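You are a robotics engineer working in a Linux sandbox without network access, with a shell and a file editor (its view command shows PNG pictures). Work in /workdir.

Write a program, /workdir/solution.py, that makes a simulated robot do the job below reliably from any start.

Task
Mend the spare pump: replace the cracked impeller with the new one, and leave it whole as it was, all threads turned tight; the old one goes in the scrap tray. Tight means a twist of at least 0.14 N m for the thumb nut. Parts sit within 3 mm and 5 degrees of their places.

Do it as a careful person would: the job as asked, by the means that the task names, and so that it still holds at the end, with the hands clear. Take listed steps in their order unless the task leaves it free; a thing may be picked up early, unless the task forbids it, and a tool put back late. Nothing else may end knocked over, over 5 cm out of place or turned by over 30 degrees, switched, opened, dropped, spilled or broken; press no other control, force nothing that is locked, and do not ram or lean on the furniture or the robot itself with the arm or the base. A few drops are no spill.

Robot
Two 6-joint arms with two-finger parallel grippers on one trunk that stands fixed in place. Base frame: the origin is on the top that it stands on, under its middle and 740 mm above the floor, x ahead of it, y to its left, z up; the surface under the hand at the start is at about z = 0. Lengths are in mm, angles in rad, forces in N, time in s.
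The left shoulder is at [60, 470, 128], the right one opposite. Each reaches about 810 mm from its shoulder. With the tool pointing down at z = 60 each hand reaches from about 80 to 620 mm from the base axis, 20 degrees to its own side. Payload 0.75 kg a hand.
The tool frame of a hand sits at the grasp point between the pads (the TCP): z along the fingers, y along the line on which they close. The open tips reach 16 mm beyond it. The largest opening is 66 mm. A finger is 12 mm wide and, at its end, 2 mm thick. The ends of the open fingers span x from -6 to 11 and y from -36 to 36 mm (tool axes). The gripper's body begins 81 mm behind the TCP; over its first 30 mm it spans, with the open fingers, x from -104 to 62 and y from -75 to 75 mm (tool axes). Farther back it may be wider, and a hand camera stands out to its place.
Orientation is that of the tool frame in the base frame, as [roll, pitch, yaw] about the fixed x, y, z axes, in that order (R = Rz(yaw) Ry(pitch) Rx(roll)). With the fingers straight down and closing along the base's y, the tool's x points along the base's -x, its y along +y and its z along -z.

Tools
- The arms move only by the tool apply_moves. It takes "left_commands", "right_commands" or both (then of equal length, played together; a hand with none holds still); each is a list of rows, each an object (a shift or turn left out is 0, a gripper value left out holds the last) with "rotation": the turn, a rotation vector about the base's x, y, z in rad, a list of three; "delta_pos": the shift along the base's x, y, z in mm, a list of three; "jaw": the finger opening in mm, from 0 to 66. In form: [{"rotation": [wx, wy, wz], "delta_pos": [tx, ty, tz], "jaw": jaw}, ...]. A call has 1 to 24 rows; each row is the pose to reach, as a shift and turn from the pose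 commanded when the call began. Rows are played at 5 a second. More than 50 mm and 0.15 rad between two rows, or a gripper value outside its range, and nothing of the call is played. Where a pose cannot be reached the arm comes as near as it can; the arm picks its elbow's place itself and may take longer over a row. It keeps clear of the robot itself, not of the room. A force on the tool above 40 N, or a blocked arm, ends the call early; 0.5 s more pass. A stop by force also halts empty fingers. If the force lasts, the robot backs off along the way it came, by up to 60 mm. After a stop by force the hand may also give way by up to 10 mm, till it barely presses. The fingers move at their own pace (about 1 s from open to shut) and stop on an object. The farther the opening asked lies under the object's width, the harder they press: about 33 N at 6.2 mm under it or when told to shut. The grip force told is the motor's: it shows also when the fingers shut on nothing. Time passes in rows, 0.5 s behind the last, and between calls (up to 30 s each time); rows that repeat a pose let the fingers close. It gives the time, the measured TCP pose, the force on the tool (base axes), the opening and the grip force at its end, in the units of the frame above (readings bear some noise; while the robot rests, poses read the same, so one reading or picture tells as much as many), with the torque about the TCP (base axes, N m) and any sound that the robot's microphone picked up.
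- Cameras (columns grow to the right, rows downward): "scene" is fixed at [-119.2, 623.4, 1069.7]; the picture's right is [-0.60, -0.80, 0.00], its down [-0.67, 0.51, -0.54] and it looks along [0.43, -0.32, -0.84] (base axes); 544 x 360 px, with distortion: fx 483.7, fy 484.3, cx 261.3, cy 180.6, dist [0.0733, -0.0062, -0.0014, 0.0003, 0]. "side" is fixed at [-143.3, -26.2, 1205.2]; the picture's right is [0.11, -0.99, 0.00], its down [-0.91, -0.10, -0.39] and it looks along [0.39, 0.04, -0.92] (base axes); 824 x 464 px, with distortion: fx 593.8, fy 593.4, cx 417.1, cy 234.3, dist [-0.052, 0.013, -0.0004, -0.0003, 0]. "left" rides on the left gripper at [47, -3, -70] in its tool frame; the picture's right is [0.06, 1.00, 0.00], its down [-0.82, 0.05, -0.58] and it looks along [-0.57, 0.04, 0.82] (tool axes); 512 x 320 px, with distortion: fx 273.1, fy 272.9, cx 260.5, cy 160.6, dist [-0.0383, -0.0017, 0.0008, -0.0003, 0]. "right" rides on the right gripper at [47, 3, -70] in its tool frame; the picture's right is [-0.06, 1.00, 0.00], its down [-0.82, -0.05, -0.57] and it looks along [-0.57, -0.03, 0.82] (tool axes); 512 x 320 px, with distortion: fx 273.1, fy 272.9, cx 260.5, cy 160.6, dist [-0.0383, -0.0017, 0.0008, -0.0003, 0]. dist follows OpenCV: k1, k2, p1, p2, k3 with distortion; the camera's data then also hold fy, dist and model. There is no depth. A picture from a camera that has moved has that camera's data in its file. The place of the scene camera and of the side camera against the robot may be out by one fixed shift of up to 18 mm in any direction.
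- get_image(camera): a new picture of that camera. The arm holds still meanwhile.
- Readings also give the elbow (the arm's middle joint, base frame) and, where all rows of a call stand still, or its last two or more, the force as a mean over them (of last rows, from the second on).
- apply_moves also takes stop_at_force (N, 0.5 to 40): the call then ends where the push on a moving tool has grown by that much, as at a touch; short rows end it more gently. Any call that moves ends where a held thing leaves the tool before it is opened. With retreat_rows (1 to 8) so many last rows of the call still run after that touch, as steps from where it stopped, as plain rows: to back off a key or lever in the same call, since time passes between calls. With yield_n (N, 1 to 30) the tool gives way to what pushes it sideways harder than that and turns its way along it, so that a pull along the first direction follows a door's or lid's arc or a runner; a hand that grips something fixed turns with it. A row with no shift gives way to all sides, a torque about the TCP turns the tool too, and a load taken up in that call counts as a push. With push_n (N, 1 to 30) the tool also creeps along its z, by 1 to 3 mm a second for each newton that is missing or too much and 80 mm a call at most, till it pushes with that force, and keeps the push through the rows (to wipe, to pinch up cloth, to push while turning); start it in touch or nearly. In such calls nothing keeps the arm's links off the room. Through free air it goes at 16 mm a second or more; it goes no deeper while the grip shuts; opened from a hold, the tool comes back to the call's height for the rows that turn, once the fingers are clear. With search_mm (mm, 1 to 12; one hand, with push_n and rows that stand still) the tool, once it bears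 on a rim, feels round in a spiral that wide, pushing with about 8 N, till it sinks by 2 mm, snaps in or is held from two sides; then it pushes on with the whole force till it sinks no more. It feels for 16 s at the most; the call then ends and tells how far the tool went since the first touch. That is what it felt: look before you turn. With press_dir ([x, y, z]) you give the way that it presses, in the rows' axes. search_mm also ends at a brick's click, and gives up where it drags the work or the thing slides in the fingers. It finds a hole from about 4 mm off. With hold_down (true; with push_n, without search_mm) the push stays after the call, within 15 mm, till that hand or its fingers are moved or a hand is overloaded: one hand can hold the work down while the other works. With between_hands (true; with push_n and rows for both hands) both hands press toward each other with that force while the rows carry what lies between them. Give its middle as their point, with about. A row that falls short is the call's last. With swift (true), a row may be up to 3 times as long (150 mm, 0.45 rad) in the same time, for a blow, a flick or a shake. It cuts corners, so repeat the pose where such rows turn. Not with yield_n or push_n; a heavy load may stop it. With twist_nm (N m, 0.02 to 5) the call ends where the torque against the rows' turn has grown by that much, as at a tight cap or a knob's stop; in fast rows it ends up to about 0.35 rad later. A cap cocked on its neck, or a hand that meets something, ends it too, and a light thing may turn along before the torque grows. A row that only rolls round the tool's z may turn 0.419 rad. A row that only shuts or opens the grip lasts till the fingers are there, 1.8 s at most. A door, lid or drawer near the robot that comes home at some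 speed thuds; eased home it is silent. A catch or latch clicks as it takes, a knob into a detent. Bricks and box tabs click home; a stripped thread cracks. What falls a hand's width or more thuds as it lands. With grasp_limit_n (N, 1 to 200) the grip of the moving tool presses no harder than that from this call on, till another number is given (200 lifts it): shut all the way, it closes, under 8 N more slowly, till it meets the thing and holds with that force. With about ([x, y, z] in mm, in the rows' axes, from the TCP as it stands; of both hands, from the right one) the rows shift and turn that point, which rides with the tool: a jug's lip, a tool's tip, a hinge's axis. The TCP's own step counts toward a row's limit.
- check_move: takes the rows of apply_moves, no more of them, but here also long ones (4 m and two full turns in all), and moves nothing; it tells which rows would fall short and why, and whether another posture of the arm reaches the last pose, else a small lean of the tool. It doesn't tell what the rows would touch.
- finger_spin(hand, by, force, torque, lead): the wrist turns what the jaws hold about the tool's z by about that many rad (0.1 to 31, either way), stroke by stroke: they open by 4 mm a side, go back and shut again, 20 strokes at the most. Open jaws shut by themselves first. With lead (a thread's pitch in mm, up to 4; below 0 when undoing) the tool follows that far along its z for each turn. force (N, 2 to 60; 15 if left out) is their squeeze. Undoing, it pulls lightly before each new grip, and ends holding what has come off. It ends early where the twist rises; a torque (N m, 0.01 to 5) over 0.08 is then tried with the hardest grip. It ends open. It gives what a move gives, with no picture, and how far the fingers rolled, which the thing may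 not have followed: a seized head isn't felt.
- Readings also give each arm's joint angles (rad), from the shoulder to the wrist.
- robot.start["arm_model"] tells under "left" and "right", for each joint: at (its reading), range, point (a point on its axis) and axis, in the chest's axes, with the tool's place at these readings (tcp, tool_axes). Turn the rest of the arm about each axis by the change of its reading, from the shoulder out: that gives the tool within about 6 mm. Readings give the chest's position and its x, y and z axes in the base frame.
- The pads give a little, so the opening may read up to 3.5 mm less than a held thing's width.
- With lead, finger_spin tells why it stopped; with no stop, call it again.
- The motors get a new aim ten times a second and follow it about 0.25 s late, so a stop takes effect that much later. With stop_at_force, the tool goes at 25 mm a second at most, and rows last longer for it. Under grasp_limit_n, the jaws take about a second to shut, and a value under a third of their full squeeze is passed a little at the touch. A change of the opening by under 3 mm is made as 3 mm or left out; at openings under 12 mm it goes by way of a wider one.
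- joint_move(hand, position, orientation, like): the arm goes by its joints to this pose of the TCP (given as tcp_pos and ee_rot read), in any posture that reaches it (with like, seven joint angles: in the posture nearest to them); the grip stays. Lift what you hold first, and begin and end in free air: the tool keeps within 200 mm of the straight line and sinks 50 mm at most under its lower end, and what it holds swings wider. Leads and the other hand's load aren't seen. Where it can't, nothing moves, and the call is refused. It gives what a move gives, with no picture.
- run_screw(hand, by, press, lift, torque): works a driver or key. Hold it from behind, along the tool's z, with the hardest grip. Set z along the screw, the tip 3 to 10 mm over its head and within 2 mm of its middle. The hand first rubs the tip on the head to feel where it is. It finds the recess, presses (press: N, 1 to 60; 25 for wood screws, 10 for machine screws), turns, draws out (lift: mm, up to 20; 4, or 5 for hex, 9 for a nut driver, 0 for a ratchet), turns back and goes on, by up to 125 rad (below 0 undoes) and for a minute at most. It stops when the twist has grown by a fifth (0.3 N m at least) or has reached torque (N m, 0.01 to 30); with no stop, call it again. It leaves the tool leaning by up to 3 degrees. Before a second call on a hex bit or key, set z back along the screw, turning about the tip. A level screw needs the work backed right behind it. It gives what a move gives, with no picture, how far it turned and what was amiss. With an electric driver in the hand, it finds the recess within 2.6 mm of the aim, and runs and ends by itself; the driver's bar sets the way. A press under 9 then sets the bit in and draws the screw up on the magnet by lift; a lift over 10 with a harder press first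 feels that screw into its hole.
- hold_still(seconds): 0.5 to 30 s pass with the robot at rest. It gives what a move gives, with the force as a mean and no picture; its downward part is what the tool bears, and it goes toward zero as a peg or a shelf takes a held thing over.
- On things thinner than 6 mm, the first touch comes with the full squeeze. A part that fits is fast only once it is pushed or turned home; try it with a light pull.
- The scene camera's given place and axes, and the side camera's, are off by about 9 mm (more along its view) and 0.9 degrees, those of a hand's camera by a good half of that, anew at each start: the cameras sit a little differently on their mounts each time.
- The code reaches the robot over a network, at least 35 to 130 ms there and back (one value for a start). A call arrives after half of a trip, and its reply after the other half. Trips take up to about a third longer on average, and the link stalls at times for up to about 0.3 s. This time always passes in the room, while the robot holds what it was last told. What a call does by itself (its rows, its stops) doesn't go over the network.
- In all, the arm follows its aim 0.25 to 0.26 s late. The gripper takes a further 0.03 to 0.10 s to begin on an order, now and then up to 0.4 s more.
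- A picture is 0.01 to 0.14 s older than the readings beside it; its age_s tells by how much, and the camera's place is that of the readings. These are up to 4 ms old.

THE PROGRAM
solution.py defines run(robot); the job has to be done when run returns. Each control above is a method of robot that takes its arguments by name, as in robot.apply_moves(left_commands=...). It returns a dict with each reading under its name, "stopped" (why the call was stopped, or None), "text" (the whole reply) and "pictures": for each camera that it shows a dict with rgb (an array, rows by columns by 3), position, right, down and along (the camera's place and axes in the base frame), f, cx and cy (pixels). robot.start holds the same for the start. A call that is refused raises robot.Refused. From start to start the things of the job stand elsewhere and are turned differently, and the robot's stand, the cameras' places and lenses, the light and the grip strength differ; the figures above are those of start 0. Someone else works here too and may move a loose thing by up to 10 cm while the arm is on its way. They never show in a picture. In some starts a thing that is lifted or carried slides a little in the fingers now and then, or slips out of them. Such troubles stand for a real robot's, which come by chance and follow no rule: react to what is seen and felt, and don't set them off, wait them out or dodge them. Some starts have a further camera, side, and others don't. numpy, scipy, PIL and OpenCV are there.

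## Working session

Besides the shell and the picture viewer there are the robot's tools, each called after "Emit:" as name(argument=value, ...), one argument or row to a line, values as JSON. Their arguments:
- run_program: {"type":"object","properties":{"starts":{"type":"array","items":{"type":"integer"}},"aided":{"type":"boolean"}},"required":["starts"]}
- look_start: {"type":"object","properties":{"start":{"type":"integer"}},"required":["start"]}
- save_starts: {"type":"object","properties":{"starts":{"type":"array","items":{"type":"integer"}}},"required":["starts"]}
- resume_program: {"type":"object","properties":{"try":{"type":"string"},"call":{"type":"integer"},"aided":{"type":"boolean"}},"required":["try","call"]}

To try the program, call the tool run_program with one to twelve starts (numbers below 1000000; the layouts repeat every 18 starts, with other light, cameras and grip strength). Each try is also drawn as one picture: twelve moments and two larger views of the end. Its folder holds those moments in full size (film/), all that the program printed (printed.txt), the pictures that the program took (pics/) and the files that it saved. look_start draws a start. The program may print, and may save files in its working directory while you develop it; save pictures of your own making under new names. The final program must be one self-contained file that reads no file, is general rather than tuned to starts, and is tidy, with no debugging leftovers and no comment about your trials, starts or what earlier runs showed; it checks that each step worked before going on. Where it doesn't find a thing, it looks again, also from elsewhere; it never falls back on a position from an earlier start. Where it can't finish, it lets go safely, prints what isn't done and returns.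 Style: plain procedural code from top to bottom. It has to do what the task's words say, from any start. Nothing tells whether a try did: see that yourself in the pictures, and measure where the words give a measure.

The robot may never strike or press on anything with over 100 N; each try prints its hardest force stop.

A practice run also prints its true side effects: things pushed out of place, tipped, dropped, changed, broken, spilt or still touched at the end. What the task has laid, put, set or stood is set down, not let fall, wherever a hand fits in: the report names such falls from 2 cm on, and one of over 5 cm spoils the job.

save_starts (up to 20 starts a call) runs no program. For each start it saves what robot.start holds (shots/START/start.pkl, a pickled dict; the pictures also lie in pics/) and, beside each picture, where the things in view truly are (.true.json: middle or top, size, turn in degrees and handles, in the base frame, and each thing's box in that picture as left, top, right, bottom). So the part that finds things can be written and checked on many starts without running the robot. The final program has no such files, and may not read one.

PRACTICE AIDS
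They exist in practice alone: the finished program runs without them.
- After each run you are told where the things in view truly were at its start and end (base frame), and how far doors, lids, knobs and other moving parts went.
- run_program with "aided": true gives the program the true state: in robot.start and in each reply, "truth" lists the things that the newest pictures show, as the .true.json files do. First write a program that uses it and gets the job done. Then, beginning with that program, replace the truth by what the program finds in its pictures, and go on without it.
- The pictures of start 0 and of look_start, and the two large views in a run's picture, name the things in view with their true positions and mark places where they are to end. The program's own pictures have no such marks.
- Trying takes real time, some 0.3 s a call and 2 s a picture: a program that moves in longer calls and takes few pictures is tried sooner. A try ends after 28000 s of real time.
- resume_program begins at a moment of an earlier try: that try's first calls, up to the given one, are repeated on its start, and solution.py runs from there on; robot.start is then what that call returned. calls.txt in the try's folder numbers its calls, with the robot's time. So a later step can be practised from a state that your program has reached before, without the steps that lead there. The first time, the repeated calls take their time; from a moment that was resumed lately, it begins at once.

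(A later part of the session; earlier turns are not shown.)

```bash
cd /workdir && cat src/30_shapes.py src/40_arm.py
```

```text
# ---------------------------------------------------------------- the shapes of the things

def stud_pose(index, height=0.0):
    return spin(STUD_ANGLES[index]) @ shift(STUD_CIRCLE, 0, height)


def stand_shape():
    here = frame()
    shape = [("drum", here, 57.5, 75, DECK), ("block", here, (-50, -30, 17), (30, 30, 72)),
             ("far", here, 57.5, DECK, 100), ("near", here, 57.5, 75, 100),
             ("ring", here, 34.07, DECK, 60), ("ring", here, 31.3, DECK, 60)]
    for index in range(3):
        stud = stud_pose(index)
        shape += [("drum", stud, 2.3, DECK, 132), ("sides", stud, 2.34, 86, 120, 10), ("near", stud, 2.34, DECK, 8),
                  ("sides", stud, 2.5, 125, 131, 3), ("far", stud, 2.5, 131.8, 8)]
    for quarter in range(4):
        side = spin(quarter * np.pi / 2)
        shape += [("line", side, (74.6, -73, 17), (74.6, 73, 17), 24),
                  ("ring", side @ shift(61.7, 61.7), 4.2, 19.5, 12)]
    return shape


def housing_shape():
    here = frame()
    outlet = frame(turn([0, -np.pi / 2, 0]), (0, 0, 17))
    shape = [("drum", here, 35, 0, 39.3), ("drum", here, 12.1, 39, 67.8), ("drum", outlet, 11, 0, 63),
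             ("ring", here, 35, 38.8, 60), ("near", here, 35, 0, 60), ("sides", here, 35, 3, 37, 8),
             ("ring", here, 9.3, 67.8, 24), ("sides", outlet, 10.6, 38, 54, 6)]
    for index in range(3):
        boss = stud_pose(index)
        shape += [("drum", boss, 7.82, 0, 40.1), ("block", boss, (-16, -3, 0), (-4, 3, 38)),
                  ("sides", boss, 7.82, 3, 38, 8), ("near", boss, 7.82, 0, 16), ("far", boss, 7.82, 40.1, 20),
                  ("ring", boss, 3.6, 40.1, 10)]
    return shape


def nut_shape():
    here = frame()
    return [("drum", here, 10.33, 6.6, 15.2), ("drum", here, 6.7, 0, 7),
            ("far", here, 10.33, 15, 48), ("near", here, 10.33, 6.6, 48), ("sides", here, 10.33, 7.3, 14.3, 4),
            ("ring", here, 2.6, 16, 16)]


def cap_shape():
    here = frame()
    return [("drum", here, 7.58, 0, 10.5), ("far", here, 7.58, 10, 56), ("near", here, 7.58, 0, 56),
            ("sides", here, 7.58, 1, 9.5, 6)]


def fallen_shape(drums, holes):
    """A round part as seen from any side: drums (radius, bottom, top) and holes (radius, height)."""
    here = frame()
    shape = [("ring", here, radius, height, 16) for radius, height in holes]
    for radius, bottom, top in drums:
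        shape += [("drum", here, radius, bottom, top), ("sides", here, radius, bottom + 1, top - 1, 8),
                  ("ring", here, radius, bottom, 40), ("ring", here, radius, top, 40)]
    return shape


def impeller_shape():
    here = frame()
    shape = [("drum", here, 25, 0, 3), ("far", here, 25, 3, 60), ("near", here, 25, 0.8, 60),
             ("drum", here, 8.4, 0, 21.5), ("ring", here, 8.4, 21.5, 30), ("sides", here, 8.4, 13, 20, 4)]
    for quarter in range(4):
        vane = spin(quarter * np.pi / 2)
        shape += [("block", vane, (8, -1.17, 1), (25, 1.17, 12.7)), ("line", vane, (3, -2.4, 22), (3, 2.4, 22), 4)]
        shape += [("line", vane, (10, side, 12.7), (24, side, 12.7), 6) for side in (-1.17, 1.17)]
    return shape


# For each part: its seat on the pump, its size and symmetry; the TCP's height over its underside in the grip, its
# width there and the opening to come with; how far over its seat it meets its stud or shaft, how far over it
# a light push leaves it, and the pushes that take it home. The small parts may come to lie at one of their tilts
# (angle, height of the point that is meant for the pads).
IMPELLER = dict(shape=impeller_shape(), seat=shift(z=85), radius=25, height=22, symmetry=4,
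                grip=30, width=15.3, jaw=30, entry=28.5, rest=17.5, pushes=(22, 26, 30), tilts=[])
CAP = dict(shape=cap_shape(), seat=shift(z=107.6), radius=8, height=12, symmetry=60,
           grip=17.5, width=13.7, jaw=28, entry=5.9, rest=1.5, pushes=(16, 22, 28),
           fallen=fallen_shape([(7.58, 0, 10.3)], [(3.5, 0)]), middle=6, tilts=[(np.pi / 2, 7.6), (np.pi, 6)])
HOUSING = dict(shape=housing_shape(), seat=shift(z=DECK), radius=62, height=68, symmetry=1,
               grip=63, width=22.7, jaw=38, entry=49.5, rest=1.5, pushes=(8, 12), tilts=[])
NUT = dict(shape=nut_shape(), radius=11, height=16, symmetry=60,
           grip=22, width=19.4, jaw=31, entry=8.8, rest=THREAD, pushes=(10,),
           fallen=fallen_shape([(10.33, 6.6, 15.2), (6.7, 0, 6.7)], [(2.6, 0), (2.6, 16)]), middle=11,
           tilts=[(1.07, 11.2), (np.pi / 2, 10.3), (np.pi, 5)])
NUTS = ["first nut", "second nut", "third nut"]
PARTS = {name: SimpleNamespace(**values) for name, values in [
    ("old impeller", IMPELLER), ("new impeller", IMPELLER), ("cap", CAP), ("housing", HOUSING),
    *[(name, dict(NUT, seat=stud_pose(index, NUT_SEAT))) for index, name in enumerate(NUTS)]]}
STAND = stand_shape()


def pump_shape(without=None):
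    """The stand with the parts that are on it now."""
    return STAND + [item for name, pose in S.fitted.items() if name != without for item in placed(PARTS[name].shape, pose)]


def finger_corners(opening, side):
    """Corners of a finger's outline from the hand camera: outer edge, tip and far edge."""
    corners = np.array([(15.1, 15.4, -15), (9.1, 1.6, TIP), (9.1, 0, TIP), (-0.8, -0.1, TIP), (-12, 3, -15)])
    return (corners + [0, opening / 2, 0]) * [1, side, 1]


# ---------------------------------------------------------------- the arm

def arm(joints):
    """The tool's pose at these joint angles, and its Jacobian (turn first, then shift)."""
    pose, axes, points = shift(*S.chest), [], []
    for angle, index in zip(joints, JOINTS):
        axis = np.array(S.model["axis"][index]) / norm(S.model["axis"][index])
        point = np.array(S.model["point"][index])
        axes.append(pose[:3, :3] @ axis)
        points.append(apply(pose, point))
        rotation = turn(axis * (angle - S.model["at"][index]))
        pose = pose @ frame(rotation, point - rotation @ point)
    pose = pose @ frame(turn(rotvec(np.array(S.model["tool_axes"]).T)), S.model["tcp"])
    return pose, np.vstack([np.transpose(axes), np.cross(axes, pose[:3, 3] - np.array(points)).T])


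def difference(goal, pose):
    return np.r_[rotvec(goal[:3, :3] @ pose[:3, :3].T), goal[:3, 3] - pose[:3, 3]]


def true_pose(joints):
    """Where the tool really is at these joint readings."""
    return S.correction @ arm(joints + S.offsets)[0]


def hand():
    return true_pose(S.joints)


def outward(point):
    """The direction from the shoulder to a point: the hand's yaw with the wrist in mid range."""
    return np.arctan2(point[1] - S.shoulder[1], point[0] - S.shoulder[0])


def hand_at(position, twist):
    """The tool pointing down, with the wrist turned by the twist from mid range."""
    return hand_down(position, outward(position) + twist)


def slanted(pose, slant):
    """An upright pose of the hand, swung about its pads so that the fingers slant away from the camera."""
    pads = shift(2.5, 0, 10)
    return pose @ shift(z=10) @ frame(turn([0, -slant, 0])) @ inv(pads) if slant else pose


def twist_of(pose):
    return wrap(hand_yaw(pose) - outward(pose[:3, 3]))


def joints_for(goal, near=None):
    """The joint readings that put the tool at the goal, or None where it is out of reach."""
    goal = inv(S.correction) @ goal
    if near is None:
        near = np.array([-outward(goal[:3, 3]), 0.1, 1.7, 0, 1.35, twist_of(goal)])
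    joints = near + S.offsets
    for _ in range(25):
        pose, jacobian = arm(joints)
        error = difference(goal, pose)
        if norm(error * [200, 200, 200, 1, 1, 1]) < 0.01:
            joints = joints - S.offsets
            joints[5] = wrap(joints[5])
            return joints if np.all(joints > S.limits[:, 0]) and np.all(joints < S.limits[:, 1]) else None
        step = np.linalg.solve(jacobian, error)
        joints = joints + step * min(1, 0.4 / np.abs(step).max())
    return None


def joints_at(goal):
    joints = joints_for(goal)
    if joints is None:
        raise Failed("a pose is out of the arm's reach")
    return joints


def read(reply):
    """Take in the readings of a reply."""
    S.reply = reply
    S.joints = np.array(reply["left_joint angles"])[JOINTS]
    S.opening = reply["left_opening"]
    return reply


def has_slipped():
    return S.opening < S.width - 4


def command(rows, aim=None, **options):
    """Play rows that leave the left arm's motors with this aim. Returns why they were stopped, or None."""
    stopped = read(S.robot.apply_moves(left_commands=rows, **options))["stopped"]
    if stopped or "push_n" in options:
        S.aim = S.joints
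    elif aim is not None:
        S.aim = aim
    if S.held and has_slipped():
        raise Slipped(f"the {S.held} slipped out of the fingers")
    return stopped


def play(path, jaw=None, **options):
    """Move through a list of joint angles: the motors' aim changes by as much as the readings are to."""
    aims = [S.aim]
    for aim in np.array(path) + S.aim - S.joints:
        step, change = difference(arm(aim)[0], arm(aims[-1])[0]), np.abs(aim - aims[-1])
        rows = change[5] / 0.4 if change[:5].max() < 1e-6 else max(norm(step[:3]) / 0.14, norm(step[3:]) / 45)
        aims += list(np.linspace(aims[-1], aim, int(rows) + 2)[1:])
    for first in range(1, len(aims), 20):
        steps = [difference(arm(aim)[0], arm(S.aim)[0]) for aim in aims[first:first + 20]]
        rows = [{"rotation": step[:3].tolist(), "delta_pos": step[3:].tolist()} for step in steps]
        if jaw is not None:
            rows[0]["jaw"] = jaw
        stopped = command(rows, aims[first + len(rows) - 1], **options)
        if stopped:
            return stopped
    return None


def move(goal, step=30.0, jaw=None, **options):
    """Move the tool in a straight line. Returns why it was stopped, or None."""
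    start, end = hand(), joints_at(goal)
    count = int(max(norm(goal[:3, 3] - start[:3, 3]) / step, np.abs(end - S.joints).max() / 0.08)) + 1
    path = []
    for part in np.arange(1, count + 1) / count:
        joints = S.joints + part * (end - S.joints)
        pose = true_pose(joints)
        pose[:3, 3] = start[:3, 3] + part * (goal[:3, 3] - start[:3, 3])
        on_line = joints_for(pose, joints)
        path.append(joints if on_line is None else on_line)
    return play(path, jaw, **options)


def go(goal, step=30.0, jaw=None):
    """Move through free air to within a few millimetres of a pose."""
    for _ in range(3):
        if move(goal, step, jaw):
            raise Failed("the arm met something on its way")
        error = difference(goal, hand())
        if norm(error[3:]) < 8 and norm(error[:3]) < 0.04:
            return
    raise Failed("the arm does not get where it is sent")


def line_up(goal, depth=TIP, within=0.6):
    """Bring the point this deep along the fingers over its goal.

    Each try ends with the same short way down, so the joints' friction always pulls the same way
    and the arm trails its aim by a known amount.
    """
    target = joints_at(goal)
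    away = joint_step(9) + SHAKE
    for attempt in range(9):
        aim = S.joints + (target - S.joints) * (1 if attempt < 2 else 0.7)
        if play([aim + away * part for part in (1, 1, 0.6, 0.3, 0.1, 0)]):
            raise Failed("the arm met something on its way")
        error = difference(goal @ shift(z=depth), hand() @ shift(z=depth))
        if norm(error[3:5]) < within + 0.08 * attempt and abs(error[5]) < 2.5 and norm(error[:3]) < 0.012:
            break
    S.sag, S.aim = SAG, S.joints + SAG - away / 2


def joint_step(rise):
    """The change of the joints that raises the tool by so much."""
    return np.linalg.solve(arm(S.joints + S.offsets)[1], [0, 0, 0, 0, 0, rise])


def climb(rise, step=10.0, **options):
    """Move straight up, or down if the rise is negative."""
    return move(shift(z=rise) @ hand(), step, **options)


def lower_to(height):
    """Creep down to a height of the tool. Returns whether it got there without a touch."""
    for _ in range(6):
        left = hand()[2, 3] - height
        if left < 0.7:
            return True
        if climb(-max(left - 1.5, 0.7 * left, 1.0), 4, stop_at_force=10):
            break
    return hand()[2, 3] - height < 2


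def roll(angle, rest=None, **options):
    """Turn the wrist clockwise from above. Given a pose, the other joints are first aimed to come to rest there."""
    wrist = np.eye(6)[5]
    start = S.joints if rest is None else S.joints + (joints_at(rest) + S.sag - S.aim) * (1 - wrist)
    return play([start, start - angle * wrist], **options)


def slacken():
    """Take the push off: aim the motors so that the hand would rest where it is."""
    play([2 * S.joints + S.sag - S.aim])


def set_jaw(opening):
    command([{"jaw": opening}] * 3)
    return S.opening


def held_shape():
    return placed(PARTS[S.held].shape, hand() @ S.grip) if S.held else []


def look():
    """A picture from the hand camera, with its calibrated pose and the fingers blanked out."""
    view = make_view(S.robot.get_image(camera="left")["pictures"]["left"])
    view.joints, view.opening, view.held = S.joints, S.opening, held_shape()
    return aim_view(view) if S.mount is not None else view


def aim_view(view):
    view.pose = true_pose(view.joints) @ S.mount
    fingers = np.zeros(view.blind.shape, np.uint8)
    for side in (-1, 1):
        corners = project(view, apply(inv(S.mount), finger_corners(view.opening, side)))
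        outer = corners[1] + 20 * (corners[0] - corners[1])
        inner = corners[3] + 20 * (corners[4] - corners[3])
        cv2.fillPoly(fingers, [np.round([outer, *corners[1:4], inner]).astype(np.int32)], 1)
    view.fingers = fingers
    view.blind = np.maximum(view.blind, cv2.dilate(fingers, np.ones((7, 7), np.uint8)))
    return view
```

```bash
cd /workdir && cat src/50_calib.py src/60_table.py
```

```text
# ---------------------------------------------------------------- calibration

def calibrate_mount(views, stated):
    """Where the camera sits on the hand, from the outline of the fingers in its pictures."""
    def finger_edges(view, mount):
        points, normals = [], []
        for side in (-1, 1):
            corners = finger_corners(view.opening, side)
            for start, end, count in zip(corners, corners[1:], (24, 1, 8, 24)):
                points.append(start + (np.arange(count)[:, None] + 1) / (count + 1) * (end - start))
                way = np.diff(project(view, apply(inv(mount), [start, end])), axis=0)[0]
                normals.append(np.tile(side * np.array([-way[1], way[0]]) / norm(way), (count, 1)))
        return apply(inv(mount), np.vstack(points)), np.vstack(normals)

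    across = np.arange(-12, 12.1, 1.0)
    moves = np.stack(np.meshgrid(across, across, 2 * across), -1).reshape(-1, 3)
    score = 0
    for view in views:
        points, normals = finger_edges(view, stated)
        uv = project(view, points - moves[:, None])
        bright = cv2.GaussianBlur(view.colour[..., 0], (0, 0), 1.5)
        score = score + np.clip(sample(bright, uv + 2 * normals) - sample(bright, uv - 2 * normals), -0.5, 0.5).mean(1)
    six = np.r_[0, 0, 0, moves[score.argmax()]]
    for reach in (6, 3, 2):
        seen = []
        for view in views:
            points, normals = finger_edges(view, stated @ nudge(six))
            steps = np.arange(-reach - 1, reach + 1.01, 0.25)
            line = project(view, points)[:, None] + normals[:, None] * steps[:, None]
            profile = np.exp(sample(view.colour[..., 0], line))
            rise = profile[:, 8:] - profile[:, :-8]
            edge = line[np.arange(len(line)), rise.argmax(1) + 4]
            seen.append((view, edge, normals, (rise.max(1) > 15) & (sample(view.blind, edge, 1) < 0.1)))

        def gaps(six):
            mount = stated @ nudge(six)
            return np.concatenate([six[:3] / 0.01] + [
                ((project(view, finger_edges(view, mount)[0]) - edge) * normals).sum(1)[good]
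                for view, edge, normals, good in seen])

        fit = least_squares(gaps, six, loss="cauchy", f_scale=reach / 4, x_scale=[0.01] * 3 + [1] * 3)
        six = fit.x
    if np.mean(np.abs(fit.fun) < 1) < 0.7:
        raise Failed("the hand camera does not show the fingers clearly")
    return stated @ nudge(six)


def calibrate_arm():
    """Fit the joints' offsets and the pump's place to all sightings of the pump so far."""
    def gaps(values):
        pump = shift(*values[6:8]) @ spin(values[8])
        out = [values[:6] / [0.02, 0.02, 0.02, 0.06, 0.06, 0.06]]
        for joints, camera in S.sightings:
            error = difference(pump @ camera @ shift(z=100), arm(joints + values[:6])[0] @ S.mount @ shift(z=100))
            out.append(error / ([0.004] * 3 + [0.8] * 3))
        return np.concatenate(out)

    fit = least_squares(gaps, np.r_[S.offsets, S.pump[:2, 3], heading(S.pump)], loss="soft_l1",
                        x_scale=[0.01] * 6 + [1, 1, 0.01])
    S.offsets, S.pump, S.correction = fit.x[:6], shift(*fit.x[6:8]) @ spin(fit.x[8]), frame()
    return fit.fun[6:].reshape(-1, 6)


def fit_pump(view, pose, turn_slack, shift_slack, reach, others=()):
    """Fit the pump to a picture; the slacks are taken about a point at the housing's top."""
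    pivot = shift(z=120)
    shape = placed(pump_shape(), inv(pivot))
    start = slide_onto_edges(view, shape, pose @ pivot, reach, others)
    reaches = (10, 8, 6, 4, 3, 2) if reach > 15 else (5, 3, 2)
    found, share = fit_shape(view, shape, start, [turn_slack] * 3 + [shift_slack] * 3, others, reaches, pose @ pivot)
    return found @ inv(pivot), share


def rings(radii, heights, count=24):
    angle = np.arange(count) * 2 * np.pi / count
    return np.array([(r * np.cos(a), r * np.sin(a), z) for r in radii for z in heights for a in angle])


def pump_candidates(view):
    """Places where a picture has a white body on a dark disc amid wood, with scores, the best first."""
    bright, warm = view.colour[..., 0], view.colour[..., 1]
    wood_bright, wood_warm = np.median(view.colour[(warm > 0.45) & (warm < 1.0)], 0)[:2]
    plain = np.clip((wood_warm - warm - 0.05) / 0.25, 0, 1)
    light = np.clip((bright - wood_bright + 0.65) / 0.3, 0, 1)
    maps = [(plain * light).astype(np.float32), (plain * (1 - light)).astype(np.float32), (1 - plain).astype(np.float32)]
    surfaces = [np.vstack([rings((20, 30), (123,)), rings((36,), (95, 110))]),
                np.vstack([rings((44, 52), (84,)), rings((58,), (79,))]), rings((78, 95), (18,))]
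    scored = []
    for x in np.arange(0, 600, 80.0):
        for y in np.arange(-400, 700, 80.0):
            patch = np.stack(np.meshgrid(x + np.arange(0, 80, 4.0), y + np.arange(0, 80, 4.0), [0.0]), -1).reshape(-1, 3)
            score = 1
            for image, points in zip(maps, surfaces):
                points = points[~hidden(points, view.pose[:3, 3] - patch.mean(0), pump_shape())]
                uv = pixels(view, patch[:, None] + points)
                clear = 1 - sample(view.blind, uv, 1)
                score = score * (sample(image, uv) * clear).sum(1) / np.maximum(clear.sum(1), 0.7 * len(points) + 1)
            scored.append((score.max(), patch[score.argmax()]))
    best = []
    for score, place in sorted(scored, key=lambda entry: -entry[0]):
        if score > 0.2 and all(norm(place - other) > 60 for _, other in best):
            best.append((score, place))
    return best[:3]


def recognise_pump(view):
    """The pump's pose in a picture whose camera pose is known only roughly, or None."""
    best, best_share = None, 0.62
    for _, place in pump_candidates(view):
        sight = place + [0, 0, 110] - view.pose[:3, 3]
        trials = [shift(*(place + sight / norm(sight) * along)) @ spin(yaw)
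                  for along in (0, -18, 18) for yaw in np.arange(0, 2 * np.pi, np.pi / 12)]
        rough = [fit_shape(view, placed(pump_shape(), shift(z=-110)), pose @ shift(z=110), [0.1] * 3 + [20] * 3,
                           reaches=(10, 6, 3)) for pose in trials]
        for pose, _ in sorted(rough, key=lambda trial: -trial[1])[:4]:
            pose, share = fit_pump(view, pose @ shift(z=-110), 0.1, 20, 16)
            if share > best_share and pose[2, 2] > 0.97 and abs(apply(pose, [0, 0, 110])[2] - 110) < 45:
                best, best_share = pose, share
        if best is not None:
            break
    return best


def viewpoint(target, yaw, height):
    """A pose of the hand from which the target shows just ahead of the fingertips."""
    back = 0.36 * (height + 70 - target[2]) - 47
    return hand_down([target[0] - back * np.cos(yaw), target[1] - back * np.sin(yaw), height], yaw)


def find_pump(start):
    """Find the pump with the fixed cameras, then with the hand's, and calibrate on it."""
    stated = inv(hand()) @ make_view(start["pictures"]["left"]).pose
    fixed = [make_view(start["pictures"][name]) for name in ("side", "scene") if name in start["pictures"]]
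    guesses = [guess for view in fixed for guess in pump_candidates(view)]
    places = [place for _, place in sorted(guesses, key=lambda guess: -guess[0])[:2]]
    places += [np.array([x, y, 0.0]) for x in (200, 330) for y in (130, 280, -20)]
    high = max(hand()[2, 3], 310)
    for place in places:
        goal = viewpoint(place + [0, 0, 100], outward(place) + 0.6, high)
        if joints_for(goal) is None or norm(goal[:2, 3]) < 150:
            continue
        go(goal)
        if S.mount is None:
            set_jaw(30)
            narrow = look()
            set_jaw(66)
            S.mount = calibrate_mount([make_finger_view(start), narrow, look()], stated)
        view = look()
        pose = recognise_pump(view)
        if pose is not None:
            break
    else:
        raise Failed("the pump was not found")
    S.pump = shift(*apply(pose, [0, 0, 110])[:2]) @ spin(heading(pose))
    S.sightings = [(view.joints, inv(pose) @ view.pose)]
    calibrate_arm()
    views = [view]
    for turn_by, height in ((1.5, 290), (2.6, 240), (0.0, 210), (-1.2, 290), (-2.5, 240)):
        centre = apply(S.pump, [0, 0, 100])
        go(viewpoint(centre, outward(centre) + turn_by, height))
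        views.append(look())
        pose, share = fit_pump(views[-1], S.pump, 0.03, 8, 24)
        if share > 0.62:
            S.sightings.append((S.joints, inv(pose) @ views[-1].pose))
            calibrate_arm()
    if len(S.sightings) < 4:
        raise Failed("the pump does not show clearly enough to calibrate on")
    return [aim_view(view) for view in views]


def make_finger_view(start):
    view = make_view(start["pictures"]["left"])
    view.opening = start["left_opening"]
    return view


def sight_pump():
    """Look at the pump and correct the hand's pose by it. Returns the picture."""
    view = look()
    for reach in (6, 20):
        pose, share = fit_pump(view, S.pump, 0.004, 2.0, reach, held_shape())
        if share > 0.55:
            S.correction = S.at_pump = S.pump @ inv(pose) @ S.correction
            return aim_view(view)
    raise Failed("the pump does not show where it was")


def begin(robot):
    """Set up the state, and take the right hand out of the way."""
    start = robot.start
    S.robot, S.model, S.chest = robot, start["arm_model"]["left"], start["chest position"]
    S.shoulder = np.array(S.model["point"][0][:2])
    S.limits = np.array(S.model["range"])[JOINTS] + [0.1, -0.1]
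    S.offsets, S.correction, S.at_pump, S.mount, S.held = np.zeros(6), frame(), frame(), None, None
    S.seats, S.places, S.fallen, S.tray, S.idle = {name: item.seat for name, item in PARTS.items()}, {}, set(), None, []
    S.fitted = {name: seat for name, seat in S.seats.items() if name != "new impeller"}
    read(start)
    S.sag, S.aim = SAG, S.joints + SAG
    away = np.array([260, -470, 325]) - start["right_tcp_pos"]
    if away[1] < -50:
        read(robot.apply_moves(right_commands=[{"delta_pos": (away * k / 16).tolist()} for k in range(1, 17)]))



# ---------------------------------------------------------------- the table

TWISTS = np.linspace(-2.7, 2.7, 13)
CELL = 4.0
TABLE = np.stack(np.meshgrid(np.arange(-120, 640, CELL), np.arange(-400, 720, CELL), 0, indexing="ij"), -1)[:, :, 0]


def from_above(views, height=0.0):
    """Brightness, warmth and green of a level plane, as the median of the views (nan: not seen)."""
    points = (TABLE + [0, 0, height]).reshape(-1, 3)
    layers = []
    for view in views:
        uv = pixels(view, points)
        unseen = sample(view.blind, uv, 1) > 0.1
        unseen[~unseen] = hidden(points[~unseen], view.pose[:3, 3], placed(pump_shape(), S.pump) + view.held)
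        layers.append(np.ma.array(sample(view.colour, uv), mask=np.tile(unseen[:, None], 3)))
    return np.ma.median(np.ma.stack(layers), 0).filled(np.nan).T.reshape((3,) + TABLE.shape[:2])


def survey(views):
    """Map the bare wood, and the tall things as posts (x, y, radius, height)."""
    bright, warm, green = from_above(views)
    typical = (warm > 0.45) & (green > 0)
    light, warmer = bright > np.median(bright[typical]) - 0.55, warm - np.median(warm[typical])
    pale = light & (warmer < -0.32) & (TABLE[..., 0] > 150) & (norm(TABLE - S.pump[:3, 3], axis=2) > 85)
    blobs = ndimage.label(ndimage.binary_opening(pale, iterations=1))[0]
    pale = np.maximum.accumulate((blobs > 0) & (np.bincount(blobs.ravel())[blobs] > 300))
    wood = ndimage.median_filter(light & (warmer > -0.42) & (green > -0.05) & ~pale, 3)
    S.room = CELL * ndimage.distance_transform_edt(np.pad(wood, 1))[1:-1, 1:-1]
    # The leaflet stands on its front edge and leans back, away from the robot.
    foot = TABLE[pale & ~ndimage.binary_erosion(pale)][::2]
    S.posts = [(x + 0.5 * height - 20, y, 0, height) for x, y, _ in foot for height in (40, 110, 190, 270)]
    S.posts += [(0, 0, 46, 110), (0, 0, 18, 600), (*S.shoulder, 105, 40), (*S.shoulder, 65, 200)]


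def posts(without=None):
    """Everything that stands on the table."""
    pump = [(0, 0, 58, DECK), (0, 0, 26, 120)] + [(x, y, 34, 18) for x in (-48, 0, 48) for y in (-48, 0, 48)]
    pump += [(*stud_pose(index)[:2, 3], 11 if "housing" in S.fitted else 3, 140) for index in range(3)]
    if "housing" in S.fitted:
        pump += [(0, 0, 36, 152), (-53, 0, 15, 113)]
    loose = [(*pose[:2, 3], PARTS[name].radius, PARTS[name].height) for name, pose in S.places.items() if name != without]
    tray = [(*apply(S.tray, [x, y, 0])[:2], 28, 28) for x in (-42, 0, 42) for y in (-27, 27) if S.tray is not None]
    return np.array(S.posts + [(*apply(S.pump, [x, y, 0])[:2], r, h) for x, y, r, h in pump] + loose + tray)


def clearance(position, twist, around, slant=0.0):
    """How far the hand, pointing down or slanting, stays from the posts around it."""
    ahead, aside = ((around[:, :2] - position[:2]) @ turn([0, 0, outward(position) + twist])[:2, :2]).T
    least = 200.0
    for rise, back, front, half in HAND_BOXES:
        side = np.array([(x, z) for x in (back, front) for z in (rise, rise + 50)]) @ turn([0, 0, -slant])[:2, :2]
        out = np.array([np.maximum(side[:, 0].min() - ahead, ahead - side[:, 0].max()), np.abs(aside) - half])
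        gaps = norm(np.maximum(out, 0), axis=0) + np.minimum(out.max(0), 0) - around[:, 2]
        least = np.min(gaps[around[:, 3] > position[2] + side[:, 1].min() - 4], initial=least)
    return least


def best_twist(position, twists, around, slant=0.0):
    """The twist with the most room for the hand there and on the way from the pump, and that room."""
    way = np.linspace([*position[:2], 185], [*S.pump[:2, 3], 185], 5)
    rooms = [min(25, *[clearance(point, twist, around) for point in (position, *way)]) for twist in twists]
    for index, twist in enumerate(twists if slant else []):
        poses = [shift(z=rise) @ slanted(hand_at(position, twist), slant) for rise in (-10, 60)]
        fits = all(joints_for(pose) is not None for pose in poses)
        rooms[index] = min(rooms[index], clearance(position, twist, around, slant) if fits else -99)
    best = np.argmax(rooms - 1.5 * np.abs(np.array(twists) - twist_of(hand())))
    return twists[best], rooms[best]


def free_spot(name, slant=0.0):
    """A pose of the hand for setting a part down on bare wood, near the pump and clear of everything."""
    item, around = PARTS[name], posts(name)
    for margin, back, band in ((15, 0, 150), (12, -60, 170), (5, -70, 195)):
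        spots = TABLE[::3, ::3][S.room[::3, ::3] > item.radius + margin]
        spots = spots[np.abs(norm(spots[:, :2] - S.shoulder, axis=1) - 360) < band]
        spots = spots[(spots[:, 0] > back) & (spots[:, 1] < 480)]
        gaps = (norm(spots[:, None, :2] - around[:, :2], axis=2) - around[:, 2]).min(1) - item.radius
        worth = np.minimum(gaps, 50 if name == "housing" else 42) - 0.2 * norm(spots - S.pump[:3, 3], axis=1)
        for index in np.argsort(-worth):
            position = spots[index] + [0, 0, item.grip]
            if gaps[index] > margin:
                twist, room = best_twist(position, TWISTS, around, slant)
                if room > margin + 3:
                    return hand_at(position, twist)
    raise Failed(f"there is no free place for the {name}")


def patches(colour, inside, least):
    """Places where a colour (+1; other colours -1, not seen 0) fills an outline and ends there, the best first."""
    rim = ndimage.binary_dilation(inside, iterations=5) & ~ndimage.binary_dilation(inside, iterations=2)
    score = sum(sign * cv2.filter2D(colour.astype(np.float32), -1, mask / mask.sum(), borderType=cv2.BORDER_CONSTANT)
                for sign, mask in ((0.5, inside), (-0.5, rim)))
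    peaks = (score == ndimage.maximum_filter(score, 9)) & (score > least)
    return sorted(zip(score[peaks], map(tuple, TABLE[peaks])), reverse=True)


def tray_in(views):
    """The pose of the red tray, or None."""
    green = from_above(views, 22)[2]
    red = np.nan_to_num(np.clip((-0.07 - green) / 0.05, -1, 1))
    x, y = np.mgrid[-26:27, -26:27] * CELL
    found = []
    for yaw in np.arange(0, np.pi, np.pi / 18):
        inside = (np.abs(x * np.cos(yaw) + y * np.sin(yaw)) < 65) & (np.abs(y * np.cos(yaw) - x * np.sin(yaw)) < 50)
        found += [(score, place, yaw) for score, place in patches(red, inside, 0.65)]
    if not found:
        return None
    _, place, yaw = max(found)
    return shift(*place) @ spin(yaw)


def blue_patches(views):
    warm = from_above(views, 8)[1]
    disc = np.hypot(*np.mgrid[-12:13, -12:13] * CELL) < 24
    return [place for _, place in patches(np.nan_to_num(np.clip((-0.05 - warm) / 0.1, -1, 1)), disc, 0.55)]
```

```bash
cd /workdir && sed -n 1,360p src/70_steps.py
```

```text
# ---------------------------------------------------------------- handling a part

def leaned(goal):
    """The pose with the fingers leaning outward by as little as brings it well into reach."""
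    out = outward(goal[:3, 3])
    for angle in np.arange(0, 0.85, 0.04):
        pose = frame(turn([angle * np.sin(out), -angle * np.cos(out), 0]) @ goal[:3, :3], goal[:3, 3])
        joints = joints_for(pose)
        if joints is not None and joints[2] > 0.5:
            return pose
    raise Failed("a pose is out of the arm's reach")


def travel(goal, jaw=None):
    """Go up over everything, across and down to a pose. The wrist turns only where it has room."""
    height = OVER_ALL + (PARTS[S.held].grip if S.held else TIP)
    start, now, twist = hand()[:3, 3], twist_of(hand()), twist_of(goal)

    def go_above(place, twist):
        go(leaned(hand_at([*place[:2], max(height, place[2])], np.clip(twist, -2.75, 2.75))))

    if norm(goal[:2, 3] - start[:2]) > 15 or abs(twist - now) > 0.4:
        if start[2] < height - 8:
            go_above(start, now)
        if abs(twist - now) > 0.4:
            if min(clearance(hand()[:3, 3], between, np.array(S.posts)) for between in np.linspace(now, twist, 30)) < 15:
                go_above(S.pump[:3, 3], now)
            if roll(now - twist):
                raise Failed("the hand met something as it turned")
        if goal[2, 3] < height - 8:
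            go_above(goal[:3, 3], twist)
    go(goal, jaw=jaw)


def over(name, pose, twist, gap=6.0):
    """The hand over a standing part, with a gap between the part's top and the fingertips."""
    return hand_at(pose[:3, 3] + [0, 0, PARTS[name].height + gap + TIP], twist)


def grasp(name):
    """Shut the fingers. Returns whether they hold something as wide as the part."""
    S.width = set_jaw(0)
    return abs(S.width - PARTS[name].width) < 2.5


def release(name):
    S.held = None
    set_jaw(PARTS[name].jaw)


def back_off(name):
    """Open the fingers and draw them up off a part."""
    S.held = None
    slacken()
    release(name)
    climb(PARTS[name].height - PARTS[name].grip + TIP + 16)


def close_on(name, pose, twist):
    """Come down round a standing part and grip it. Returns whether that worked."""
    line_up(over(name, pose, twist))
    if lower_to(pose[2, 3] + PARTS[name].grip) and grasp(name):
        S.held, S.grip = name, inv(hand()) @ pose
        S.grip[1, 3] = 0
        return True
    back_off(name)
    return False


def fit_grip(view):
    """Measure how the held part sits between the pads."""
    pads = shift(z=10)
    shape = placed(PARTS[S.held].shape, inv(pads) @ S.grip)
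    pose, share = fit_shape(view, shape, hand() @ pads, [0.01, 0.04, 0.08, 2.0, 0.4, 1.0], reaches=(10, 6, 4, 3, 2))
    if share > 0.5:
        S.grip = inv(hand()) @ pose @ inv(pads) @ S.grip


def height_over(level):
    """How far the held part's underside is above a level."""
    return (hand() @ S.grip)[2, 3] - level


def feel_down(level):
    """Lower the held part in short steps till it bears on something. Returns how far above the level it then is."""
    free = np.clip(S.reply["left_force"][2], 2, 4)
    for _ in range(25):
        if climb(-np.clip(0.5 * height_over(level), 2.5, 5), 1.5) or S.reply["left_force"][2] > free + 4.5:
            break
        if height_over(level) < -12:
            break
    return height_over(level)


# ---------------------------------------------------------------- parts on the table

def tilt_of(pose):
    return np.arccos(np.clip(pose[2, 2], -1, 1))


def middle_of(name, pose):
    """The point of the table under a part."""
    return apply(pose, [0, 0, PARTS[name].middle if tilt_of(pose) > 0.5 else 0]) * [1, 1, 0]


def slide_on_table(view, shape, pose, reach, others):
    """The pose moved over the table to where the shape's outline meets the most contrast."""
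    moved, eye = slide_onto_edges(view, shape, pose, reach, others), view.pose[:3, 3]
    moved[:3, 3] = eye + (moved[:3, 3] - eye) * (pose[2, 3] - eye[2]) / (moved[2, 3] - eye[2])
    return moved


def showing(view, name, pose, share):
    """How well a part shows in a pose: the share of its edges that are seen, or nothing where its colours are wrong."""
    def colour(points):
        uv = pixels(view, points)
        seen = sample(view.blind, uv, 1) < 0.1
        return np.median(sample(view.colour, uv)[seen], 0) if seen.mean() > 0.25 else np.full(3, np.nan)

    item = PARTS[name]
    if "impeller" in name:
        blue = colour(apply(pose, rings([18], [3])))[1] < -0.05
        return share * (blue == (name == "new impeller"))
    if name == "housing":
        # Its three bosses look much alike, so the outlet has to be as pale as the top.
        outlet = colour(apply(pose, [(-x, y, 27) for x in (48, 52, 56) for y in (-3, 0, 3)]))
        return share * (not np.any(np.abs(outlet - colour(apply(pose, rings([28], [39])))) > [0.45, 0.2, 0.2]))
    # The small parts may have faint edges on the wood, but they are yellower than anything round them.
    inside, outside = (colour(apply(pose, [0, 0, item.middle]) + rings([k * item.radius], [0])) for k in (0.55, 1.8))
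    return (share + 0.2) * (inside[2] - outside[2] > 0.06)


def fit_resting(view, name, poses, reach):
    """Fit a part that rests near one of these poses. Returns its pose and how well it shows."""
    item, others, trials = PARTS[name], placed(pump_shape(), S.pump), []
    for pose in poses:
        spot = shift(*middle_of(name, pose))
        shape = placed(item.fallen if tilt_of(pose) > 0.5 else item.shape, inv(spot) @ pose)
        moved, share = fit_shape(view, shape, slide_on_table(view, shape, spot, reach, others),
                                 [0.005, 0.005, 0.3, 5, 5, 0.2], others)
        pose = moved @ inv(spot) @ pose
        trials.append((pose, showing(view, name, pose, share)))
    return max(trials, key=lambda trial: trial[1])


def ways_to_rest(name, place, turns):
    """The poses in which a part may rest at a place; round parts lie on their side only once they have fallen."""
    item, here = PARTS[name], shift(*place[:2], 4 if in_tray(place) else 0)
    count = max(turns // item.symmetry, 1)
    poses = [here @ spin(2 * np.pi / item.symmetry * k / count) for k in range(count)]
    for tilt, height in item.tilts if name in S.fallen else []:
        lying = shift(z=height) @ frame(turn([0, tilt, 0])) @ shift(z=-item.middle)
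        poses += [here @ spin(2 * np.pi * k / (turns // 2)) @ lying for k in range(turns // 2 if tilt < 3 else 1)]
    return poses


def likely_places(view, name, near, radius):
    """Places round a point where a picture shows the outline of a part, the best first."""
    taken = [(*middle_of(other, pose)[:2], 12) for other, pose in S.places.items() if other not in (name, *S.fitted)]
    taken.append((*S.pump[:2, 3], 75))
    spots = TABLE[::9, ::9][(norm(TABLE[::9, ::9, :2] - near[:2], axis=2) < radius)]
    found = []
    for spot in spots[sample(view.blind, pixels(view, spots), 1) < 0.1]:
        pose, share = fit_resting(view, name, ways_to_rest(name, spot, 6), 24 * view.focal[0] / norm(spot - view.pose[:3, 3]))
        found.append((share, middle_of(name, pose)))
    places = []
    for share, place in sorted(found, key=lambda entry: -entry[0]):
        if share > 0.45 and all(norm(place[:2] - [x, y]) > gap for x, y, gap in taken):
            places.append(place)
            taken.append((*place[:2], 15))
    return places


def look_over(name, place):
    """Look at a place from close above, with all of the part in view. Returns whether it is there, and notes its pose."""
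    back = PARTS[name].radius - 8
    for gap in (70 + 0.4 * back, 25):
        position = over(name, shift(*place), 0, gap)[:3, 3]
        twist, room = best_twist(position, TWISTS, posts(name) + [0, 0, back, 0])
        if room < 0 or norm(place[:2] - S.shoulder) > 680:
            return False
        travel(leaned(hand_at(position, twist) @ shift(back)), 66 if gap > 50 else PARTS[name].jaw)
        pose, share = fit_resting(look(), name, ways_to_rest(name, place, 24), 20)
        if share < 0.6:
            return False
        S.places[name], place = pose, middle_of(name, pose)
        if name not in S.fallen or not PARTS[name].tilts:
            break
    return True


def locate(name):
    """Find a part on the table: where it was last, or else from higher up and from several sides."""
    S.correction, last = frame(), middle_of(name, S.places[name])
    if look_over(name, last):
        return
    for centre, height, radius in ((last, 215, 150), (S.pump[:3, 3], 290, 330)):
        for twist in (0.0, 2.1, -2.1):
            eye = viewpoint(centre, outward(centre) + twist, height)
            if clearance(eye[:3, 3], twist, np.array(S.posts)) > 15:
                travel(leaned(eye), 66)
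                if any(look_over(name, place) for place in likely_places(look(), name, centre, radius)[:2]):
                    return
        S.fallen.add(name)
    raise Failed(f"the {name} was not found")


def twists_for(name, pose):
    """The twists of the wrist with which a standing part may be gripped."""
    if PARTS[name].symmetry > 4:
        return TWISTS
    if name == "housing":
        twists = heading(inv(S.pump) @ pose) + outward(S.pump[:3, 3]) + 0.9 + np.linspace(-1.2, 1.2, 7)
    else:
        twists = heading(pose) + np.arange(4) * np.pi / 2
    return [twist for twist in wrap(twists - outward(pose[:3, 3])) if abs(twist) < 2.75]


def set_down(goal):
    """Bring the held part over a pose of the hand and lower it. Returns whether it came to bear there."""
    level = (goal @ S.grip)[2, 3]
    travel(shift(z=34) @ goal)
    go(shift(z=10) @ goal, 10)
    return feel_down(level) < 6


def turn_over(name):
    """Turn a fallen part toward upright: grip it aslant and put it down with the fingers slanting the other way.

    Where there is no room for that, it is only carried to a place with room.
    """
    pose, ways = S.places[name], []
    position = middle_of(name, pose) + [0, 0, 20.3]
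    part = min(tilt_of(pose) / (SLANTS[0] - SLANTS[1]), 1)
    for slant, other in (SLANTS, SLANTS[::-1]):
        along = np.arctan2(-slant * pose[1, 2], -slant * pose[0, 2]) - outward(position)
        twists = TWISTS if tilt_of(pose) > 2.5 else [np.clip(wrap(along), -2.75, 2.75)]
        twist, room = best_twist(position, twists, posts(name), part * slant)
        ways.append((room if room > 8 else -99, twist, part * slant, part * other, part * other))
        twist, room = best_twist(position, twists, posts(name))
        ways.append((room - 50, twist, 0, 0, slant))
    _, twist, slant, other, room_for = max(ways)
    travel(shift(z=35) @ slanted(hand_at(position, twist), slant), PARTS[name].jaw + 5)
    seen, share = fit_resting(look(), name, [pose], 16)
    pose = seen if share > 0.5 else pose
    goal = slanted(hand_at(middle_of(name, pose) + [0, 0, 20.3], twist), slant)
    line_up(shift(z=25) @ goal, 10, 1.0)
    lower_to(goal[2, 3] + 1)
    if grasp(name):
        S.held, S.grip = name, inv(hand()) @ pose
        climb(30)
        spot = free_spot(name, room_for)
        set_down(slanted(shift(z=20.3 - spot[2, 3]) @ spot, other))
        S.places[name] = hand() @ S.grip
    back_off(name)
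    climb(15)


def fetch(name):
    """Pick a part up from the table; after a miss, with the hand turned another way."""
    missed = []
    for _ in range(8):
        locate(name)
        pose = S.places[name]
        if tilt_of(pose) > 0.5:
            turn_over(name)
            continue
        twists = twists_for(name, pose)
        twists = [twist for twist in twists if all(abs(twist - other) > 0.5 for other in missed[-3:])] or twists
        twist, room = best_twist(apply(pose, [0, 0, PARTS[name].grip]), twists, posts(name))
        if room < -12:
            raise Failed(f"there is no room to grip the {name}")
        travel(over(name, pose, twist, 12), PARTS[name].jaw)
        pose, share = fit_resting(look(), name, [pose], 10)
        if share > 0.55 and close_on(name, pose, twist):
            del S.places[name]
            S.fallen.discard(name)
            climb(25)
            return
        missed.append(twist)
    raise Failed(f"the {name} could not be picked up")


def park():
    """Set the held part down on a free place."""
    name, S.correction = S.held, frame()
    for _ in range(4):
        spot = free_spot(name)
        if set_down(shift(*spot[:2, 3]) @ spin(heading(spot @ S.grip)) @ inv(S.grip)):
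            break
        S.posts.append((*spot[:2, 3], 20, 20))
    else:
        raise Failed(f"the {name} could not be set down")
    pose = hand() @ S.grip
    S.places[name] = shift(*pose[:2, 3]) @ spin(heading(pose))
    back_off(name)
    pose, share = fit_resting(look(), name, [S.places[name]], 12)
    if share > 0.55:
        S.places[name] = pose
    else:
        S.fallen.add(name)


def in_tray(place):
    return S.tray is not None and np.all(np.abs(apply(inv(S.tray), place)[:2]) < [50, 35])


def find_tray():
    """Find the tray anew, from over its last place and then from over the pump."""
    S.correction, views = frame(), []
    for centre in [S.pump[:3, 3]] if S.tray is None else [(S.tray[:3, 3] + S.pump[:3, 3]) / 2, S.pump[:3, 3]]:
        for twist in (twist_of(hand()), 2.4, 0.8, -0.8, -2.4):
            position = centre + [0, 0, 250]
            if clearance(position, twist, np.array(S.posts)) > 15:
                travel(leaned(hand_at(position, np.clip(twist, -2.7, 2.7))))
                views.append(look())
                tray = tray_in(views)
                if tray is not None:
                    S.tray = tray
                    return
    raise Failed("the scrap tray was not found")


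def scrap():
    """Set the held impeller down in the tray, and see where it lies."""
    name = S.held
    find_tray()
    toward = apply(inv(S.tray), [*S.shoulder, 0])
    place = apply(S.tray, [*np.clip(toward[:2] / 20, [-20, -6], [20, 6]), 4 + PARTS[name].grip])
    goal = leaned(hand_at(place, best_twist(place, TWISTS, posts())[0]))
    travel(leaned(shift(z=45) @ goal))
    go(leaned(shift(z=18) @ goal), 10)
    if feel_down(4) > 14:
        raise Failed("the old impeller met something over the tray")
    pose = hand() @ S.grip
    S.places[name] = shift(*pose[:2, 3], 4) @ spin(heading(pose))
    slacken()
    release(name)
    go(leaned(shift(z=60) @ goal), 10)
    pose, share = fit_resting(look(), name, ways_to_rest(name, pose[:3, 3], 24), 15)
    if share > 0.5:
        S.places[name] = pose
    find_tray()


# ---------------------------------------------------------------- parts on the pump

def seat_of(name):
    return S.pump @ S.seats[name]


def sweep(name):
    """The widest range of twists through which the hand can turn a nut."""
    twists = np.linspace(-2.7, 2.7, 55)
    position = apply(seat_of(name), [0, 0, PARTS[name].grip])
    runs = ndimage.label([clearance(position, twist, np.array(S.posts)) > 12 for twist in twists])[0]
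    if not runs.any():
        raise Failed(f"there is no room to turn the {name}")
```

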